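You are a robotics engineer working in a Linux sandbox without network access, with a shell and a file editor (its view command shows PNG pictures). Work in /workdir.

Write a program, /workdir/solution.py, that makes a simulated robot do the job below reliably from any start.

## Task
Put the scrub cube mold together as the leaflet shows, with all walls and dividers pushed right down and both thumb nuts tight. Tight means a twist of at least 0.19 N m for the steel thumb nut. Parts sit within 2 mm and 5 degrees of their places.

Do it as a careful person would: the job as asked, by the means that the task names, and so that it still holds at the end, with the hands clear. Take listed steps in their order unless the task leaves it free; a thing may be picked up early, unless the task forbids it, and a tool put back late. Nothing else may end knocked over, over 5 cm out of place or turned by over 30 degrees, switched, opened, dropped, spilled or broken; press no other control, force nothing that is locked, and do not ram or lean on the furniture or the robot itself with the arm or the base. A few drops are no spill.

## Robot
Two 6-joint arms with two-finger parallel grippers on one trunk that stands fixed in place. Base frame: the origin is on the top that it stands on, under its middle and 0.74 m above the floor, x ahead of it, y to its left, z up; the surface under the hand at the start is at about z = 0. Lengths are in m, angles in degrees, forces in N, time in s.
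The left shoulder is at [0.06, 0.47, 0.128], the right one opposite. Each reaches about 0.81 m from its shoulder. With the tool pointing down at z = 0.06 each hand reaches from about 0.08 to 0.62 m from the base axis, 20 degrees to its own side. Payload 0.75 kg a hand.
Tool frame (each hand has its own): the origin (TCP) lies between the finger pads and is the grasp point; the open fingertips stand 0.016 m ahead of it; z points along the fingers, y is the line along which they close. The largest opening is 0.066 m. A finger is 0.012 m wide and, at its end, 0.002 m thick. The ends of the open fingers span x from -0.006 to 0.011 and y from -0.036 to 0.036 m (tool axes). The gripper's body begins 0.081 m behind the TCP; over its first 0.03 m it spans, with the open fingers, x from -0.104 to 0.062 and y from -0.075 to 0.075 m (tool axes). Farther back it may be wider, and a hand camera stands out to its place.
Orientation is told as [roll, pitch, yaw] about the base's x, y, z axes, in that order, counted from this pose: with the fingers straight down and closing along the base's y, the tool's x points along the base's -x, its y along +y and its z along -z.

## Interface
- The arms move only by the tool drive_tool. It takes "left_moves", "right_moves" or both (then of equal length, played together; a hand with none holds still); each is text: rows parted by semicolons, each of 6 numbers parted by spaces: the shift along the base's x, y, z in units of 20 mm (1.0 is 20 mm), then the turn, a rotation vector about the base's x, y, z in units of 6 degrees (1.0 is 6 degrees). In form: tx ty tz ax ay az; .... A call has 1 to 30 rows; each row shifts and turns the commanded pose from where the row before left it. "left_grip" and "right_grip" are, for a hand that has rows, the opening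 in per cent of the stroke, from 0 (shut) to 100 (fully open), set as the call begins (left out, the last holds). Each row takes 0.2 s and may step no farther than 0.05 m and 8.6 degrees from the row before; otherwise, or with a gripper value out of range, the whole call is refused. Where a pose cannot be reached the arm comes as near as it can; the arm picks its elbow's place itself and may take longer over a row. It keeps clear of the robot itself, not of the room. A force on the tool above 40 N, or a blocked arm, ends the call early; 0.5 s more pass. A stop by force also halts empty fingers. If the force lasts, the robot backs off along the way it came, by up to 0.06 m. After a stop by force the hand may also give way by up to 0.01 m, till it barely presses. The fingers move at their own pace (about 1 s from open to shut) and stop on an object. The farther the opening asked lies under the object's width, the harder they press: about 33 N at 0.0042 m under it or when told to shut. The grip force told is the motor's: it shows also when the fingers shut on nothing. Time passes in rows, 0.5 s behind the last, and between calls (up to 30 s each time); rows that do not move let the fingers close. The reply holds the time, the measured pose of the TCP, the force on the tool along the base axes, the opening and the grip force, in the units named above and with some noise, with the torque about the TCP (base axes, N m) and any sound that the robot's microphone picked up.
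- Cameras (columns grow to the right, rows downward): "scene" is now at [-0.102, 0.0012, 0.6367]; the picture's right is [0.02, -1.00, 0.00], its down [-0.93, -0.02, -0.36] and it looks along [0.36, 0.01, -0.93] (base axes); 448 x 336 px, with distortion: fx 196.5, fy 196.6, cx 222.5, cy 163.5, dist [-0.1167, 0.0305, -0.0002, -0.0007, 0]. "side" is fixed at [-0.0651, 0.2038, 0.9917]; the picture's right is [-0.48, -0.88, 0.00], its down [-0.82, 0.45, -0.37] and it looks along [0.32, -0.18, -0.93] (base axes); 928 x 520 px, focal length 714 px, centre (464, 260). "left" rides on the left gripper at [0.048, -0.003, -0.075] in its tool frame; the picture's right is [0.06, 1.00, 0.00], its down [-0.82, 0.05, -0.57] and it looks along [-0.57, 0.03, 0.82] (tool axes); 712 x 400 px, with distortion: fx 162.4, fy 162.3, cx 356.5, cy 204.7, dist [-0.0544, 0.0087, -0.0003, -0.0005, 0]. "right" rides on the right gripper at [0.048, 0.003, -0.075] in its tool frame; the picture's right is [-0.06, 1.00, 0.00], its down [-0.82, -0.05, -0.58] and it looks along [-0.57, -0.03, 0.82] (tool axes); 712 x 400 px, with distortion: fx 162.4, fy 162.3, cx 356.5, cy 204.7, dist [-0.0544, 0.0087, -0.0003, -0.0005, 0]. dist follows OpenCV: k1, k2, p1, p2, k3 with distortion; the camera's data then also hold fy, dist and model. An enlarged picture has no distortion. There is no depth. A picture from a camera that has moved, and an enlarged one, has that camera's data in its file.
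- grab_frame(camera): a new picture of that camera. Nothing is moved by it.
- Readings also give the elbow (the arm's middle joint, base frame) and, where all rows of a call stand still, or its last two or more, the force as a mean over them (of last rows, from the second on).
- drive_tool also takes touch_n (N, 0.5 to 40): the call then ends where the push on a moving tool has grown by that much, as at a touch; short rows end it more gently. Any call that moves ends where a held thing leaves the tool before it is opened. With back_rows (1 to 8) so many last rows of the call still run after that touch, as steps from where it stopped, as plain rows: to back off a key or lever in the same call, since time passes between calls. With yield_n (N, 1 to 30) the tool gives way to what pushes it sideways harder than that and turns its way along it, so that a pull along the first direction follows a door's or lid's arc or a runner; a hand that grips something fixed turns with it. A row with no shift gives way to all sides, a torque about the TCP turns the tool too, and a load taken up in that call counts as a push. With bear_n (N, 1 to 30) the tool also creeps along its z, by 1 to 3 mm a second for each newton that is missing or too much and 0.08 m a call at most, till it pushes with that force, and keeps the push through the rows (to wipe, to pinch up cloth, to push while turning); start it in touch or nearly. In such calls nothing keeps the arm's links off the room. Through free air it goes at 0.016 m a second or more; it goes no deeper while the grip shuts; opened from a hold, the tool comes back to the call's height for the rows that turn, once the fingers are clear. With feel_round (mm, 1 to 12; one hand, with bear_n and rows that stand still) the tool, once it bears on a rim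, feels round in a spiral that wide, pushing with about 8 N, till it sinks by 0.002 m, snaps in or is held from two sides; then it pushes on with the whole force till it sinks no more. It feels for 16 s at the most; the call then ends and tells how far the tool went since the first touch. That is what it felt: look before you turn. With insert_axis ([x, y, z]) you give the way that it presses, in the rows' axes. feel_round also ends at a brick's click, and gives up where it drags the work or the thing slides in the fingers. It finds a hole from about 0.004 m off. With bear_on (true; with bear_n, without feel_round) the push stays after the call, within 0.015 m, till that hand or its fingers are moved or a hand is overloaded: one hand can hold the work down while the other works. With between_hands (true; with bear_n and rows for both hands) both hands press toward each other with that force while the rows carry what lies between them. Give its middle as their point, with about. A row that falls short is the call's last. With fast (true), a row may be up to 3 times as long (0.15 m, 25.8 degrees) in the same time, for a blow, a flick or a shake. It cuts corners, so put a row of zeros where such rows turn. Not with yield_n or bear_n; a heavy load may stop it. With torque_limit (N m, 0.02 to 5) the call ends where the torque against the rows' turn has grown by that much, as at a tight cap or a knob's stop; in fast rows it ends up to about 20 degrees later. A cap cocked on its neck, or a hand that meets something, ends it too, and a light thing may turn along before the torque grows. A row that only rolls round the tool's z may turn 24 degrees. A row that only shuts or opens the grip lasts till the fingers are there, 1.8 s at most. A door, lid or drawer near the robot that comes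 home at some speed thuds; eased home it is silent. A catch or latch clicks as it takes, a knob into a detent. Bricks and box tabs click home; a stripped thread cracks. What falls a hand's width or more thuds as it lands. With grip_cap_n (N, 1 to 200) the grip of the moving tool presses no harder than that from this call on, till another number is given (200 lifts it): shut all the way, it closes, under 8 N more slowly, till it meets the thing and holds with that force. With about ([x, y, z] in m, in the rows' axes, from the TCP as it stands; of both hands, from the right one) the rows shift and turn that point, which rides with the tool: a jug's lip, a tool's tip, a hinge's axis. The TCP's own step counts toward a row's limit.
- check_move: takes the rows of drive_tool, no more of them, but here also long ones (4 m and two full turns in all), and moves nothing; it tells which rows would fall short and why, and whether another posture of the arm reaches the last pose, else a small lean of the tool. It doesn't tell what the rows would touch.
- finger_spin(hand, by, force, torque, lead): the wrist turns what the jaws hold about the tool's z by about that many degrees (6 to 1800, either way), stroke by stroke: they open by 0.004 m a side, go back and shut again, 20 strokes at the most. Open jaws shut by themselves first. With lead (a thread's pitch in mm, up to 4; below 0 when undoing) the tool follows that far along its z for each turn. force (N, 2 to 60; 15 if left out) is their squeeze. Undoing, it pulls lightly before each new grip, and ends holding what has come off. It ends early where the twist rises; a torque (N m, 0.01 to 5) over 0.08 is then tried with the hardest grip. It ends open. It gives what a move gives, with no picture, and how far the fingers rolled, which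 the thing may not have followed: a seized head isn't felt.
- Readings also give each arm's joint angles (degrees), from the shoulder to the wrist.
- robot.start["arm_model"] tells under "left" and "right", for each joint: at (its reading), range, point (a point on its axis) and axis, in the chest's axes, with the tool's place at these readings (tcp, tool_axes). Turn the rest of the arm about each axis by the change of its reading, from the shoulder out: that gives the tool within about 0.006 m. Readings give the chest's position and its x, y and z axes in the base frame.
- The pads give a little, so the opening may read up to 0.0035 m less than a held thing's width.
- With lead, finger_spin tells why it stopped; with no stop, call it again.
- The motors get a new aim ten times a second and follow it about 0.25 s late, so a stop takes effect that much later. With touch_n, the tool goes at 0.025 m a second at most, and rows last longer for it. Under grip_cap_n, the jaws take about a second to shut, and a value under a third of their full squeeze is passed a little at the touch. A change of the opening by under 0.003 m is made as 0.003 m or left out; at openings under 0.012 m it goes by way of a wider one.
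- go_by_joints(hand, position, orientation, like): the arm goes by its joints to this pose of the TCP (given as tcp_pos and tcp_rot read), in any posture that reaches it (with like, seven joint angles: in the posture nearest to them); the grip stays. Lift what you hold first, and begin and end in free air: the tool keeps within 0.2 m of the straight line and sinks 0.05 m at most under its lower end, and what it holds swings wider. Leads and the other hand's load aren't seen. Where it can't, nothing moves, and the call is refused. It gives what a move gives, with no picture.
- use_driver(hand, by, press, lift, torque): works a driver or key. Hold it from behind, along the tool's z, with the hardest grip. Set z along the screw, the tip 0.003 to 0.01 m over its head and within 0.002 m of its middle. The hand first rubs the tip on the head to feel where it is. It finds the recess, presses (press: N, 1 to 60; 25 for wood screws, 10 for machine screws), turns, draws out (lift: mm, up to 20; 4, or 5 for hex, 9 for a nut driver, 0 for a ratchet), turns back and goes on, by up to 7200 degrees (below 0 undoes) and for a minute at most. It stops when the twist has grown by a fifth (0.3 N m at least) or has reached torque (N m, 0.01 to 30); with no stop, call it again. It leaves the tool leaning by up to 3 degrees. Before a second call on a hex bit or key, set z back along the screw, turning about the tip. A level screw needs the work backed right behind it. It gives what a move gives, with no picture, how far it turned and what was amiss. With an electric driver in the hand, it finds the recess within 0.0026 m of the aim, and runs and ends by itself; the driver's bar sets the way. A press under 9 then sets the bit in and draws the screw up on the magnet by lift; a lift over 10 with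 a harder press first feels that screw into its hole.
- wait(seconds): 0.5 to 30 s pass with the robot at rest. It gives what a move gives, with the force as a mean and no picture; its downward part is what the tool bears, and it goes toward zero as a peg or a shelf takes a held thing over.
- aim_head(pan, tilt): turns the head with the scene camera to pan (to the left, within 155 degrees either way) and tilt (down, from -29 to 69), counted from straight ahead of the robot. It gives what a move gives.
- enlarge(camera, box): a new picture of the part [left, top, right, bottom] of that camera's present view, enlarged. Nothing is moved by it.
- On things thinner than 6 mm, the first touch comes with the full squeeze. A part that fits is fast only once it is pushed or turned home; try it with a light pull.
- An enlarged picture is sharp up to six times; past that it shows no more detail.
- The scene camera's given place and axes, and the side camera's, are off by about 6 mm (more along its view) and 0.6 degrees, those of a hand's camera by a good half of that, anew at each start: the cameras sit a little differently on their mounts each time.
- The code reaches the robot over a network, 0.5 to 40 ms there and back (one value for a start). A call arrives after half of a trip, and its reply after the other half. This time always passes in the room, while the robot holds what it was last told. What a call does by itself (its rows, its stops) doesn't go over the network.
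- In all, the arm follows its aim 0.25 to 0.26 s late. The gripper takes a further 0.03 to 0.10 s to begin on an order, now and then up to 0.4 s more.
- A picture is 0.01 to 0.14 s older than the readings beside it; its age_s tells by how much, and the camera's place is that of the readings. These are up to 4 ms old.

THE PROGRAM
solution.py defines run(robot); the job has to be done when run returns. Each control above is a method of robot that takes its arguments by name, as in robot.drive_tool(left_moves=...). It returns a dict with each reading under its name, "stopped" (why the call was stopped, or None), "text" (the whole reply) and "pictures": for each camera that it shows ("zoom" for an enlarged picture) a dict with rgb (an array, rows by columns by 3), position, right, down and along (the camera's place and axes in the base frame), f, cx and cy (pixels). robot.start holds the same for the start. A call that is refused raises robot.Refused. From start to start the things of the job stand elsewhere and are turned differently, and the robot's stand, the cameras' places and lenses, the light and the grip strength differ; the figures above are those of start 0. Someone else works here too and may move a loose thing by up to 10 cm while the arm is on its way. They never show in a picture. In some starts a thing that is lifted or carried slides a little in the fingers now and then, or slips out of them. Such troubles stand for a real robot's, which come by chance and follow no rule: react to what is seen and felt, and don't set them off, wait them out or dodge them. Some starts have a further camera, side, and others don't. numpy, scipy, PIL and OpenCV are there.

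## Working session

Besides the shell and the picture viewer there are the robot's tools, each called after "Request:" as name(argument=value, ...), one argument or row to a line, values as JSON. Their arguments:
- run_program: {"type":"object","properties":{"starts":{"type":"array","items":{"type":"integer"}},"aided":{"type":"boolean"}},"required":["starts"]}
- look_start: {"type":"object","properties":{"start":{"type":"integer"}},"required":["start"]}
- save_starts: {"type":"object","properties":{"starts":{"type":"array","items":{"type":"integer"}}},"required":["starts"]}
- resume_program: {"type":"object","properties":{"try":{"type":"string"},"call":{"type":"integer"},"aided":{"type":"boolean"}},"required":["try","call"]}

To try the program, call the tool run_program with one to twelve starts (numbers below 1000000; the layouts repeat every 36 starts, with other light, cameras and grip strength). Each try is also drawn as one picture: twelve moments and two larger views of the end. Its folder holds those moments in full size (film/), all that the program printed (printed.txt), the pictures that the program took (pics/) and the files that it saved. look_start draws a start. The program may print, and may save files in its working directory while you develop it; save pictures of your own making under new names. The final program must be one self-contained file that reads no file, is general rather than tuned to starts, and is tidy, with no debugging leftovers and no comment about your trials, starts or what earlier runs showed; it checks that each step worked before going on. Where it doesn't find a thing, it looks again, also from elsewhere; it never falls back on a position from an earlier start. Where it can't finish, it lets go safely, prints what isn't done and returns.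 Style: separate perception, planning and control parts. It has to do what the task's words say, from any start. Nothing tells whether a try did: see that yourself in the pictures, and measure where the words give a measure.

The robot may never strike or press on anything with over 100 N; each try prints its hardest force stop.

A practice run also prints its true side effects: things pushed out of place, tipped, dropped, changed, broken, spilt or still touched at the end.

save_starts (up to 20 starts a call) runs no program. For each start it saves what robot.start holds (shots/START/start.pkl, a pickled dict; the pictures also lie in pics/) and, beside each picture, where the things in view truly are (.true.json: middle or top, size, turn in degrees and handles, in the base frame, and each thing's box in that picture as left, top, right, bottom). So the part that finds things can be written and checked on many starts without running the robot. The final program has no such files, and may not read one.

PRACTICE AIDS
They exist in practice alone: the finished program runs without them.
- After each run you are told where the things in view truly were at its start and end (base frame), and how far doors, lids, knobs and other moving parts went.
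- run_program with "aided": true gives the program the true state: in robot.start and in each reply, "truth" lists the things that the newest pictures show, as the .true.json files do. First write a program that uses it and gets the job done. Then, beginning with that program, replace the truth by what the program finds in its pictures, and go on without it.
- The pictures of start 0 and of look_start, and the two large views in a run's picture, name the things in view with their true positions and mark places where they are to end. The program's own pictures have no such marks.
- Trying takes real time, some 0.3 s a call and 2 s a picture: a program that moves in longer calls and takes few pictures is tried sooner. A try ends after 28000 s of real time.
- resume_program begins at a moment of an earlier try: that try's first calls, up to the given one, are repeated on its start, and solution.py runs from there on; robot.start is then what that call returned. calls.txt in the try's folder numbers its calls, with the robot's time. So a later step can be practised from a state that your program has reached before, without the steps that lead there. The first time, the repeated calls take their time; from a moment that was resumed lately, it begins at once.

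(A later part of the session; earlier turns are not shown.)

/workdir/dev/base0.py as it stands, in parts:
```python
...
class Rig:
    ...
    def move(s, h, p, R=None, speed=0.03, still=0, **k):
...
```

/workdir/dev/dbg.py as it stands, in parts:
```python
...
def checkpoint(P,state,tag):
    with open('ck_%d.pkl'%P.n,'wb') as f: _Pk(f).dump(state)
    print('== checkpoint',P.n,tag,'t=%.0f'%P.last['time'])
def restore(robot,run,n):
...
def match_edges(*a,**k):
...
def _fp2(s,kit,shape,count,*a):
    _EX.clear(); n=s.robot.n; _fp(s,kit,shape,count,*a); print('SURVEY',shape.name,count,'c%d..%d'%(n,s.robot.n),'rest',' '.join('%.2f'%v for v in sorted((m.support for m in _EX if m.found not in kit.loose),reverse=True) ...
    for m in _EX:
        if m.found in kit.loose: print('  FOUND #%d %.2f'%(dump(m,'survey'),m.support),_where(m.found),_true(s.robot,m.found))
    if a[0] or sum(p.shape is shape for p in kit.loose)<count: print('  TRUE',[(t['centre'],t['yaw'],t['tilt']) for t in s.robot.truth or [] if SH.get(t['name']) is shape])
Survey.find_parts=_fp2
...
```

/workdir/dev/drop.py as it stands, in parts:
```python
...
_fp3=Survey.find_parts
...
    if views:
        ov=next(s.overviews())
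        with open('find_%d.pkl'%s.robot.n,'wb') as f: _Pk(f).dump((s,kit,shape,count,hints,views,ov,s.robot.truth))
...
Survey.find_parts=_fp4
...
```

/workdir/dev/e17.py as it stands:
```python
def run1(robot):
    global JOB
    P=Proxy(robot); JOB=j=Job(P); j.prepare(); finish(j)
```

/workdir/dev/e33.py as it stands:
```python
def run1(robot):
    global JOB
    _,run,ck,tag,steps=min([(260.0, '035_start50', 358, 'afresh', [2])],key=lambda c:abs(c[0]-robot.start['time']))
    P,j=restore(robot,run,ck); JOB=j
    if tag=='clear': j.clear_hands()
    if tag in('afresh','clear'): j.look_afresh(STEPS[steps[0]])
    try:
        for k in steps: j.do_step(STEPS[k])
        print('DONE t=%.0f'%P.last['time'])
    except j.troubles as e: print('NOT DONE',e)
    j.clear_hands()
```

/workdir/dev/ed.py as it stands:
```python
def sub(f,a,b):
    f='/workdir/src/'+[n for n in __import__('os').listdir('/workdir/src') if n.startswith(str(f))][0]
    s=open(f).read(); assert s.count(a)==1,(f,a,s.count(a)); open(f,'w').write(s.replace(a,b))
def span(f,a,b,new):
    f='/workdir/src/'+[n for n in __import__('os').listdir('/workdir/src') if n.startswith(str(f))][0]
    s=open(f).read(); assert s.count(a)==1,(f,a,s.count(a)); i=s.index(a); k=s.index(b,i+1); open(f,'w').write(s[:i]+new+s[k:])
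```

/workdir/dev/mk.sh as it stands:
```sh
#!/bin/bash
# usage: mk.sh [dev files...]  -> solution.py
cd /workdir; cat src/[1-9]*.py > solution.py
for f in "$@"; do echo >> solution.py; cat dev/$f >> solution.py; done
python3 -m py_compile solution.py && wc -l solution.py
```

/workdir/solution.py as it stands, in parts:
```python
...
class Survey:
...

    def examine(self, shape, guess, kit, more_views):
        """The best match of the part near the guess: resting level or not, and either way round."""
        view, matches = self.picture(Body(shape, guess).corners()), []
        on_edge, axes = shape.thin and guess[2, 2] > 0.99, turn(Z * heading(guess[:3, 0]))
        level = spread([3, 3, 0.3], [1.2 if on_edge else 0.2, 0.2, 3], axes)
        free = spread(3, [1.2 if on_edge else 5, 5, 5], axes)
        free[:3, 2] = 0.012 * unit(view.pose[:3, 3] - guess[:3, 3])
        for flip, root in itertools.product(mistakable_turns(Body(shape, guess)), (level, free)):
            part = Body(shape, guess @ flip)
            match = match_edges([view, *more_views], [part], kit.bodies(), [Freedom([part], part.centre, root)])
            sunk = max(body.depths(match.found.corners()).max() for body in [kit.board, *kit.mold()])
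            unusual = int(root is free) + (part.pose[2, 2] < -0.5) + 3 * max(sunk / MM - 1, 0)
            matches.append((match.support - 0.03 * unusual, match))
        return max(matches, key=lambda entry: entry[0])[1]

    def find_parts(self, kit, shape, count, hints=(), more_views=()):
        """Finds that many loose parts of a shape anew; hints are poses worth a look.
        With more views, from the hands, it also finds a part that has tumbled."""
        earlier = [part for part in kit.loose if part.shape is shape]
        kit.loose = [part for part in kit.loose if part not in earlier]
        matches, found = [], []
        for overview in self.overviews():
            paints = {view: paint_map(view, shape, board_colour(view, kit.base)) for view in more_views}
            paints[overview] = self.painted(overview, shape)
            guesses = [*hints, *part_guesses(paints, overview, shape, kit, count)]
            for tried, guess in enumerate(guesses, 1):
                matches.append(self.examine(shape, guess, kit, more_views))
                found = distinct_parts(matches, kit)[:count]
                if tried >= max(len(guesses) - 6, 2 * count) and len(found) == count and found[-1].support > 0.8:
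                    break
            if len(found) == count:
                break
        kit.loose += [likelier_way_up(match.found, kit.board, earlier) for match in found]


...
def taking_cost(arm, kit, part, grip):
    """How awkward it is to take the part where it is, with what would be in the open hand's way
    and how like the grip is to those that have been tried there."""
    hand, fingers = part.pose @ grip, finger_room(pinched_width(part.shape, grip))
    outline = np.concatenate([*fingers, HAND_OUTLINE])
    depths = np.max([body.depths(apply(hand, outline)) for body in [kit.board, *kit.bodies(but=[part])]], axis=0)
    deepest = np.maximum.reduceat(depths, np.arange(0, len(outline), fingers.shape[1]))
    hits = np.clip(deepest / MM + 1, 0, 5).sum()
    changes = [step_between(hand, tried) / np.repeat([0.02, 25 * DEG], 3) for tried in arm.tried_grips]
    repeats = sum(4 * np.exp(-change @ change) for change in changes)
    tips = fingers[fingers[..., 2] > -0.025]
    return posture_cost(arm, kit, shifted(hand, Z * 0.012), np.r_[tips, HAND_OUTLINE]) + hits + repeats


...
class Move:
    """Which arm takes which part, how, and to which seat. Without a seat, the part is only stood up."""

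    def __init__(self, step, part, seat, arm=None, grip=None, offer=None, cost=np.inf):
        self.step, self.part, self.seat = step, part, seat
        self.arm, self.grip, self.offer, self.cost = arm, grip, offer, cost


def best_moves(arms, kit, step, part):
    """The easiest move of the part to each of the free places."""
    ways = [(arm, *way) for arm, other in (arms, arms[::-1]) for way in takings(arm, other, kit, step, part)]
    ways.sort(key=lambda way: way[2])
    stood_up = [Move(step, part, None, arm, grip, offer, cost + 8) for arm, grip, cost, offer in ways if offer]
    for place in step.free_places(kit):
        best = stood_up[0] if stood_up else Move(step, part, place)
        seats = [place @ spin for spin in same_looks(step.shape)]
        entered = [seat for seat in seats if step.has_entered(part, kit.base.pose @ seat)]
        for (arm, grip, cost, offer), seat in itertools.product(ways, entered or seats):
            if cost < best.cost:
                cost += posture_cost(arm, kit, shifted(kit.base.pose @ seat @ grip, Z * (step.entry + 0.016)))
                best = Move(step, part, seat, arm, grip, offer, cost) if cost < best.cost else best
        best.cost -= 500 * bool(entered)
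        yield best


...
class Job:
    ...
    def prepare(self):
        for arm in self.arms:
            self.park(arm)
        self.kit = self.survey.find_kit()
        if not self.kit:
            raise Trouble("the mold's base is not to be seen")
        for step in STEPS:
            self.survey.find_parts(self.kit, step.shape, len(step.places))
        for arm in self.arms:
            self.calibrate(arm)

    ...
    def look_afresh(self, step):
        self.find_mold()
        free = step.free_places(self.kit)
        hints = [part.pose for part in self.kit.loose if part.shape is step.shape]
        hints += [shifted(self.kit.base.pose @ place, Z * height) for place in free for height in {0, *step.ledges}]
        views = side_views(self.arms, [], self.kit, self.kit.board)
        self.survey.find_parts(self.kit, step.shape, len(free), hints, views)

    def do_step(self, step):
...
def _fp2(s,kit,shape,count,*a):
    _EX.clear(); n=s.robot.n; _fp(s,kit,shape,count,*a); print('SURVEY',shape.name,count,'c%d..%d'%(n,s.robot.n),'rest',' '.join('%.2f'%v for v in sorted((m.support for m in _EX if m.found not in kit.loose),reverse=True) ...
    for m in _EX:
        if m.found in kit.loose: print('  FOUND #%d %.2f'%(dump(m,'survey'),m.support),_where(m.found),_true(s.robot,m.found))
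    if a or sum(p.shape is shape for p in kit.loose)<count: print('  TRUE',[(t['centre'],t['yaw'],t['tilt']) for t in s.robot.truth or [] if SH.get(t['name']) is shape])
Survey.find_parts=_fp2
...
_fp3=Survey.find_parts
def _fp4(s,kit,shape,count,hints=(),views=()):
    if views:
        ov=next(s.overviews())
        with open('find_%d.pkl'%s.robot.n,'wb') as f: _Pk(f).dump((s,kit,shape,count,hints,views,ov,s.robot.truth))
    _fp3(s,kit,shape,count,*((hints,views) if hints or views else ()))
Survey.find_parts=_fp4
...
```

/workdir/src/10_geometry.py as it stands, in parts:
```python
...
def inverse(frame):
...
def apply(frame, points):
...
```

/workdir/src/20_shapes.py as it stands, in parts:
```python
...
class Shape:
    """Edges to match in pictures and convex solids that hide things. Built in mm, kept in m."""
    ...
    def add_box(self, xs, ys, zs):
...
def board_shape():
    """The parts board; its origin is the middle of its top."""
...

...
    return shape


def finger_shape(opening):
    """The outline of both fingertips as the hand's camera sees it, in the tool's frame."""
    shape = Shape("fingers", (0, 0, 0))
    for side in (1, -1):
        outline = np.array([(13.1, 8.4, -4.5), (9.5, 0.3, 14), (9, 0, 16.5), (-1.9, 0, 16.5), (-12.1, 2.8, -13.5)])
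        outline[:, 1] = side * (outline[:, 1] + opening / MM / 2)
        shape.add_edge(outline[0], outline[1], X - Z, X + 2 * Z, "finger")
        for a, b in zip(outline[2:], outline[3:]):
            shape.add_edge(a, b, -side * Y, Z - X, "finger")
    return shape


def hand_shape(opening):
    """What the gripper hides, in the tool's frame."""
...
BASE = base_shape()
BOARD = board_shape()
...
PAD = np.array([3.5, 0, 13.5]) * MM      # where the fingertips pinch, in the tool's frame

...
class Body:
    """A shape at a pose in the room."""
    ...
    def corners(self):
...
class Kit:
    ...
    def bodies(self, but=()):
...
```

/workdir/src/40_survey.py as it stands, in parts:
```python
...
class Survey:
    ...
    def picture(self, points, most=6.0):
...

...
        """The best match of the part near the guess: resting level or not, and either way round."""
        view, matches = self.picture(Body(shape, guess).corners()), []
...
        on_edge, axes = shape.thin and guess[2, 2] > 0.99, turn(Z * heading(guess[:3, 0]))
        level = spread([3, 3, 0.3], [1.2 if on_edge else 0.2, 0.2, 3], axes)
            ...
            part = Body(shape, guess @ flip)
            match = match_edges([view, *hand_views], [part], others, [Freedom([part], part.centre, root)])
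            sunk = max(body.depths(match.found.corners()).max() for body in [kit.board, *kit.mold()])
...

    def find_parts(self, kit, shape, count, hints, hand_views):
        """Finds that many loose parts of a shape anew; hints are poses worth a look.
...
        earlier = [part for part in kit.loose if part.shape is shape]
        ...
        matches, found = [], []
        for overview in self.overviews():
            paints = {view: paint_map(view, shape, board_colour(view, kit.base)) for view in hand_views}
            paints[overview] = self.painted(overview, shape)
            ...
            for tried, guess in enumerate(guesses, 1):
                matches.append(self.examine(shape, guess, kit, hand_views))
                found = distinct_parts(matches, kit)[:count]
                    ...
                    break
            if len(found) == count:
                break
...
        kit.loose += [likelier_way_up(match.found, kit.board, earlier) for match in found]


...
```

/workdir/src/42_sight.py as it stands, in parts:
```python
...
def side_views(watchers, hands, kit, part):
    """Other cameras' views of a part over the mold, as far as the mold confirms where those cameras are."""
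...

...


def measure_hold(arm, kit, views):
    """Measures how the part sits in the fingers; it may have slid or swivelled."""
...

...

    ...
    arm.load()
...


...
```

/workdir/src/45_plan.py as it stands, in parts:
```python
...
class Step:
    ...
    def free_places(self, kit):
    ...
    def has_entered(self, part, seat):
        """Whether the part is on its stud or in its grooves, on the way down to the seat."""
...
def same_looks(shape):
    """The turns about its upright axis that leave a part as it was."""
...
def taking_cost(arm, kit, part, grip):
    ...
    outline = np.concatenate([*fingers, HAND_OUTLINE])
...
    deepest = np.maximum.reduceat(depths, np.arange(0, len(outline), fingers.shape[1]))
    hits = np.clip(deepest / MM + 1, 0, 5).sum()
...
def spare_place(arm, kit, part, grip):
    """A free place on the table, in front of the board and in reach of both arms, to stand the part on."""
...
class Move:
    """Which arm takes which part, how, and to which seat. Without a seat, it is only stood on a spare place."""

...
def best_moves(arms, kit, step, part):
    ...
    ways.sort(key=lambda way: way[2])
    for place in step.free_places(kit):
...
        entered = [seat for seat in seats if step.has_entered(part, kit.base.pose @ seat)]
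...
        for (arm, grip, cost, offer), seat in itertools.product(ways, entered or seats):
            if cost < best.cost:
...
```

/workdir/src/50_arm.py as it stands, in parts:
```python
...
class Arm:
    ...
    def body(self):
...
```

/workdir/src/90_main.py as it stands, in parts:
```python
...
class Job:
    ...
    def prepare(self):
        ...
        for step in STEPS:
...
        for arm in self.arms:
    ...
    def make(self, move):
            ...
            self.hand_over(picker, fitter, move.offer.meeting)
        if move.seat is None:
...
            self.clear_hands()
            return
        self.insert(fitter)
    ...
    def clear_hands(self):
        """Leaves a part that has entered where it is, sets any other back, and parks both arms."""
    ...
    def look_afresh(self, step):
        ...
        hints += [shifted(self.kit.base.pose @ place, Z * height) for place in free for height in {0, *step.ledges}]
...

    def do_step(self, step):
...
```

```bash
cd /workdir; python3 - <<'E'
exec(open('dev/ed.py').read())
# 3 blocks
sub(20,'''def finger_shape(opening):''','''def rack_shape():
    """The pairs of blocks between which the dividers stand, in the board's frame."""
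    shape = Shape("divider rack", (100, 194, 12))
    for x, y in itertools.product((180, 270), (-79, -34, 9, 54, 99)):
        shape.add_box((x - 5, x + 5), (y - 8, y + 8), (0, 12))
    return shape


def finger_shape(opening):''')
sub(20,'''BOARD = board_shape()
''','''BOARD = board_shape()
RACK = rack_shape()
''')
sub(45,'''    depths = np.max([body.depths(apply(hand, outline)) for body in [kit.board, *kit.bodies(but=[part])]], axis=0)
''','''    around = [kit.board, Body(RACK, kit.board.pose), *kit.bodies(but=[part])]
    depths = np.max([body.depths(apply(hand, outline)) for body in around], axis=0)
''')
# 2 relay
sub(45,'''    stood_up = [Move(step, part, None, arm, grip, offer, cost + 8) for arm, grip, cost, offer in ways if offer]
    for place in step.free_places(kit):
        best = stood_up[0] if stood_up else Move(step, part, place)
        seats = [place @ spin for spin in same_looks(step.shape)]
        entered = [seat for seat in seats if step.has_entered(part, kit.base.pose @ seat)]
''','''    for place in step.free_places(kit):
        best, seats = Move(step, part, place), [place @ spin for spin in same_looks(step.shape)]
        entered = [seat for seat in seats if step.has_entered(part, kit.base.pose @ seat)]
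        if ways and not entered and not part.shape.thin:
            arm, grip, cost, offer = ways[0]
            best = Move(step, part, None, arm, grip, offer, cost + (8 if offer else 60))
''')
sub(45,'''Without a seat, the part is only stood up."""''','''Without a seat, it is only stood on a spare place."""''')
sub(90,'''        if move.seat is None:
            self.clear_hands()
''','''        if move.seat is None:
            fitter.origin = spare_place(move.arm, self.kit, move.part, move.grip)
            self.clear_hands()
''')
# 1 hands hide things
sub(42,'''def measure_hold(arm, kit, views):''','''def board_views(arms, kit):
    """The hands' views of the whole board, each with the hand that hides some of it."""
    return {view: Body(hand_shape(arm.opening), view.pose @ inverse(arm.mount))
            for arm in arms for view in side_views([arm], [arm.body()], kit, kit.board)}


def measure_hold(arm, kit, views):''')
sub(90,'''        views = side_views(self.arms, [], self.kit, self.kit.board)
        self.survey.find_parts(self.kit, step.shape, len(free), hints, views)
''','''        self.survey.find_parts(self.kit, step.shape, len(free), hints, board_views(self.arms, self.kit))
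''')
sub(90,'''self.survey.find_parts(self.kit, step.shape, len(step.places))''','''self.survey.find_parts(self.kit, step.shape, len(step.places), [], {})''')
sub(40,'''def examine(self, shape, guess, kit, more_views):''','''def examine(self, shape, guess, kit, hand_views):''')
sub(40,'''        view, matches = self.picture(Body(shape, guess).corners()), []
''','''        view, matches = self.picture(Body(shape, guess).corners()), []
        others = [*kit.bodies(), *hand_views.values()]
''')
sub(40,'''match_edges([view, *more_views], [part], kit.bodies(), ''','''match_edges([view, *hand_views], [part], others, ''')
sub(40,'''hints=(), more_views=()):''','''hints, hand_views):''')
sub(40,'''With more views, from the hands, it also finds a part that has tumbled."""''','''With the hands' views it also finds a part that has tumbled on the board."""''')
sub(40,'''for view in more_views}''','''for view in hand_views}''')
sub(40,'''self.examine(shape, guess, kit, more_views))''','''self.examine(shape, guess, kit, hand_views))''')
sub(40,'''            if len(found) == count:
                break
''','''            if len(found) == count:
                break
            hand_views = {}
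''')
s=open('dev/drop.py').read()
s=s.replace("def _fp4(s,kit,shape,count,hints=(),views=()):","def _fp4(s,kit,shape,count,hints,views):").replace("_fp3(s,kit,shape,count,*((hints,views) if hints or views else ()))","_fp3(s,kit,shape,count,hints,views)")
open('dev/drop.py','w').write(s)
s=open('dev/dbg.py').read()
s=s.replace("    if a or sum(p.shape","    if a[0] or sum(p.shape")
open('dev/dbg.py','w').write(s)
E
grep -n more_views src/*.py; awk 'length>120' src/*.py; python3 dev/sum.py 039 | grep -E "^[0-9]|NOT DONE|no .* in sight" | cut -c1-130
```

```text
38 | Lwl 
    @390 Looking afresh: no short wall is in sight and in reach. 
    @455 Looking afresh: no short wall is in sight and in reach. | Swr 
    @598 NOT DONE too many troubles | Tnl 3 T.43 | Tnl 
    @1591 NOT DONE too many troubles DONE t=1273
46 | Lwl 
61 | Lwl 
    @636 Looking afresh: no thumb nut is in sight and in reach. 
    @670 Looking afresh: no thumb nut is in sight and in reach. 
    @700 Looking afresh: no thumb nut is in sight and in reach. 
    @730 Looking afresh: no thumb nut is in sight and in reach. 
    @730 NOT DONE too many troubles | Ldr:10 
64 | Lwl 
    @1308 NOT DONE too many troubles | Sdl:15 6 | Sdl:20 
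65 | Lwl 
68 | Lwl 
    @409 Looking afresh: no short wall is in sight and in reach. 
    @478 Looking afresh: no short wall is in sight and in reach. 
    @543 Looking afresh: no short wall is in sight and in reach. 
    @608 Looking afresh: no short wall is in sight and in reach. 
    @608 NOT DONE too many troubles | Tnl 
```

```bash
cd /workdir; for r in 38 68 61; do grep -n "== checkpoint" runs/039_start$r/log.txt | awk '$3>280 && $3<700' | tr '\n' ';' | sed 's/== checkpoint//g'; echo; done
```

```text
93: 310 short wall t=255;98: 320 clear t=266;99: 324 afresh t=273;102: 390 short wall t=296;104: 390 clear t=296;105: 390 afresh t=296;108: 455 short wall t=329;110: 455 clear t=329;111: 455 afresh t=329;115: 520 short wall t=360;120: 523 clear t=372;121: 527 afresh t=378;125: 595 short wall t=403;130: 598 clear t=417;132: 602 thumb nut t=424;136: 616 lower t=442;141: 627 tighten t=449;
84: 350 short wall t=279;90: 367 lower t=316;100: 409 short wall t=343;102: 409 clear t=343;103: 413 afresh t=349;106: 478 short wall t=372;108: 478 clear t=372;109: 478 afresh t=372;112: 543 short wall t=405;114: 543 clear t=405;115: 543 afresh t=405;118: 608 short wall t=438;120: 608 clear t=438;122: 608 thumb nut t=438;128: 622 clear t=464;129: 626 afresh t=470;134: 673 thumb nut t=471;139: 680 clear t=499;140: 685 afresh t=506;
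83: 284 lower t=254;93: 321 short wall t=277;96: 329 handover t=285;102: 353 clear t=314;103: 357 afresh t=321;107: 375 short wall t=321;112: 391 lower t=344;122: 428 thumb nut t=368;127: 433 clear t=373;128: 438 afresh t=380;133: 483 thumb nut t=380;137: 493 clear t=409;138: 497 afresh t=416;143: 542 thumb nut t=416;147: 556 lower t=450;152: 568 tighten t=458;176: 636 thumb nut t=553;178: 636 clear t=553;179: 640 afresh t=559;183: 670 thumb nut t=559;185: 670 clear t=559;186: 670 afresh t=559;
```

```bash
cd /workdir; dev/res.sh 039_38:324:1 039_68:413:1 039_61:636:2
```

```text
2285 solution.py
```

Request:
resume_program(
  try="039_start38",
  call=324,
  aided=true,
)

```text
start 38: the program ran to its end; ended at 348 s after 97 calls; force stops 0; side effects: none; picture: runs/040_start38/film.png
truly, at the start (base frame, m): long mold wall middle [0.382, 0.307, 0.029], turned -90.0 degrees; short mold wall middle [0.257, 0.307, 0.027], turned -90.0 degrees; long divider middle [0.341, -0.15, 0.031], turned -90.0 degrees; long mold wall middle [0.32, 0.307, 0.029], turned -90.0 degrees; short mold wall middle [0.029, 0.197, 0.018], turned -87.0 degrees; long divider middle [0.386, -0.15, 0.031], turned -90.0 degrees; short divider middle [0.208, -0.15, 0.031], turned -90.0 degrees; short divider middle [0.253, -0.15, 0.031], turned -90.0 degrees; short divider middle [0.296, -0.15, 0.031], turned -90.0 degrees; steel thumb nut middle [0.395, 0.029, 0.017], turned 163.0 degrees; steel thumb nut middle [0.385, 0.168, 0.017], turned -22.0 degrees; mold leaflet middle [0.52, 0.075, 0.133], turned -90.0 degrees; mold base middle [0.257, 0.075, 0.043], turned -90.0 degrees; mold parts board middle [0.287, 0.075, 0.011], turned -90.0 degrees
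truly, at the end (base frame, m): long mold wall middle [0.321, 0.075, 0.045], turned -90.0 degrees; short mold wall middle [0.259, 0.149, 0.047], turned 0.0 degrees; long divider middle [0.341, -0.15, 0.031], turned -90.0 degrees; long mold wall middle [0.194, 0.075, 0.045], turned 89.0 degrees; short mold wall middle [0.256, 0.001, 0.047], turned 180.0 degrees; long divider middle [0.386, -0.15, 0.031], turned -90.0 degrees; short divider middle [0.208, -0.15, 0.031], turned -90.0 degrees; short divider middle [0.253, -0.15, 0.031], turned -90.0 degrees; short divider middle [0.296, -0.15, 0.031], turned -90.0 degrees; steel thumb nut middle [0.395, 0.029, 0.017], turned 163.0 degrees; steel thumb nut middle [0.385, 0.168, 0.017], turned -22.0 degrees
```

Request:
resume_program(
  try="039_start68",
  call=413,
  aided=true,
)

```text
start 68: the program ran to its end; ended at 405 s after 76 calls; force stops 0; side effects: none; picture: runs/041_start68/film.png
truly, at the start (base frame, m): long mold wall middle [0.432, 0.357, 0.029], turned -90.0 degrees; short mold wall middle [0.307, 0.357, 0.027], turned -90.0 degrees; long divider middle [0.391, -0.1, 0.031], turned -90.0 degrees; long mold wall middle [0.37, 0.357, 0.029], turned -90.0 degrees; short mold wall middle [0.106, 0.282, 0.018], turned 78.0 degrees; long divider middle [0.436, -0.1, 0.031], turned -90.0 degrees; short divider middle [0.258, -0.1, 0.031], turned -90.0 degrees; short divider middle [0.303, -0.1, 0.031], turned -90.0 degrees; short divider middle [0.346, -0.1, 0.031], turned -90.0 degrees; steel thumb nut middle [0.434, 0.09, 0.017], turned 0.0 degrees; steel thumb nut middle [0.443, 0.184, 0.017], turned -50.0 degrees; mold base middle [0.307, 0.125, 0.043], turned -90.0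 degrees; mold parts board middle [0.337, 0.125, 0.011], turned -90.0 degrees; mold leaflet middle [0.57, 0.125, 0.133], turned -90.0 degrees
truly, at the end (base frame, m): long mold wall middle [0.243, 0.125, 0.045], turned 90.0 degrees; short mold wall middle [0.307, 0.199, 0.047], turned 0.0 degrees; long divider middle [0.391, -0.1, 0.031], turned -90.0 degrees; long mold wall middle [0.37, 0.124, 0.045], turned -90.0 degrees; short mold wall middle [0.306, 0.05, 0.047], turned 180.0 degrees; long divider middle [0.436, -0.1, 0.031], turned -90.0 degrees; short divider middle [0.258, -0.1, 0.031], turned -90.0 degrees; short divider middle [0.303, -0.1, 0.031], turned -90.0 degrees; short divider middle [0.346, -0.1, 0.031], turned -90.0 degrees; steel thumb nut middle [0.434, 0.09, 0.017], turned 0.0 degrees; steel thumb nut middle [0.443, 0.184, 0.017], turned -50.0 degrees
```

Request:
resume_program(
  try="039_start61",
  call=636,
  aided=true,
)

```text
start 61: the program ran to its end; ended at 727 s after 153 calls; force stops 0; side effects: none; picture: runs/042_start61/film.png
truly, at the start (base frame, m): long mold wall middle [0.382, 0.307, 0.029], turned -90.0 degrees; short mold wall middle [0.246, 0.265, 0.027], turned -92.0 degrees; long divider middle [0.341, -0.15, 0.031], turned -90.0 degrees; long mold wall middle [0.32, 0.307, 0.029], turned -90.0 degrees; short mold wall middle [0.185, 0.289, 0.027], turned -74.0 degrees; long divider middle [0.386, -0.15, 0.031], turned -90.0 degrees; short divider middle [0.208, -0.15, 0.031], turned -90.0 degrees; short divider middle [0.253, -0.15, 0.031], turned -90.0 degrees; short divider middle [0.296, -0.15, 0.031], turned -90.0 degrees; steel thumb nut middle [0.384, 0.04, 0.017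], turned 0.0 degrees; steel thumb nut middle [0.384, 0.11, 0.017], turned 0.0 degrees; mold base middle [0.257, 0.075, 0.043], turned -90.0 degrees; mold parts board middle [0.287, 0.075, 0.011], turned -90.0 degrees; mold leaflet middle [0.53, 0.051, 0.133], turned -91.0 degrees
truly, at the end (base frame, m): long mold wall middle [0.194, 0.074, 0.045], turned 90.0 degrees; short mold wall middle [0.258, -0.001, 0.047], turned -180.0 degrees; long divider middle [0.342, -0.15, 0.031], turned -90.0 degrees; long mold wall middle [0.32, 0.074, 0.045], turned -90.0 degrees; short mold wall middle [0.257, 0.149, 0.047], turned 0.0 degrees; long divider middle [0.387, -0.15, 0.031], turned -90.0 degrees; short divider middle [0.208, -0.15, 0.031], turned -90.0 degrees; short divider middle [0.253, -0.15, 0.031], turned -90.0 degrees; short divider middle [0.296, -0.15, 0.031], turned -90.0 degrees; steel thumb nut middle [0.323, 0.057, 0.073], turned 49.0 degrees; steel thumb nut middle [0.191, 0.092, 0.073], turned -41.0 degrees
```

```bash
cd /workdir; for r in 040 041 042; do python3 dev/sum.py $r; done; grep -E "FOUND|MOVE|SURVEY" runs/04[012]*/log.txt | cut -c1-170; cp -r src old/c13; dev/mk.sh dbg.py e17.py
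```

```text
38 | Swr* 6 DONE t=342
68 | Swl 6 DONE t=398
61 | Tnr | Tnl 3 T.3 DONE t=721
runs/040_start38/log.txt:SURVEY short wall 1 c329..342 rest 0.62 0.60 0.59 0.59 0.55
runs/040_start38/log.txt:  FOUND #3 0.95 [ 62. 194.   6.] yaw -97 roll 90 pitch 0 T [ 0.8  2.7 -0. ] [-0.1  0.1] foot 0
runs/040_start38/log.txt:MOVE short wall right [256.  -3.] from [ 62. 194.   6.] yaw -97 roll 90 pitch 0 OFFER cost 1.0 lean 0
runs/041_start68/log.txt:SURVEY short wall 1 c420..432 rest 0.80 0.60 0.55 0.49 0.49
runs/041_start68/log.txt:  FOUND #3 1.00 [108. 286.  18.] yaw 78 roll -0 pitch 0 T [-2.2 -4.  -0. ] [-0. -0.] foot 0
runs/041_start68/log.txt:MOVE short wall left [309.  54.] from [108. 286.  18.] yaw 78 roll -0 pitch 0  cost 0.2 lean 0
runs/042_start61/log.txt:SURVEY thumb nut 1 c645..670 rest 0.95 0.76 0.71 0.70 0.69
runs/042_start61/log.txt:  FOUND #3 0.96 [396. -49.  17.] yaw -0 roll 0 pitch -0 T [ 2.9  0.8 -0.3] [-0.3  0.4] foot 9
runs/042_start61/log.txt:MOVE thumb nut right [stand up] from [396. -49.  17.] yaw -0 roll 0 pitch -0  cost 60.1 lean 0
runs/042_start61/log.txt:MOVE thumb nut left [320.  57.] from [118.  49.   9.] yaw -76 roll 0 pitch 0  cost 0.1 lean 0
2239 solution.py
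```

```bash
cd /workdir; dev/mk.sh; cp solution.py old/solution_043.py; python3 -m pyflakes solution.py 2>&1 | head
```

```text
2100 solution.py
python3.13: No module named pyflakes
```

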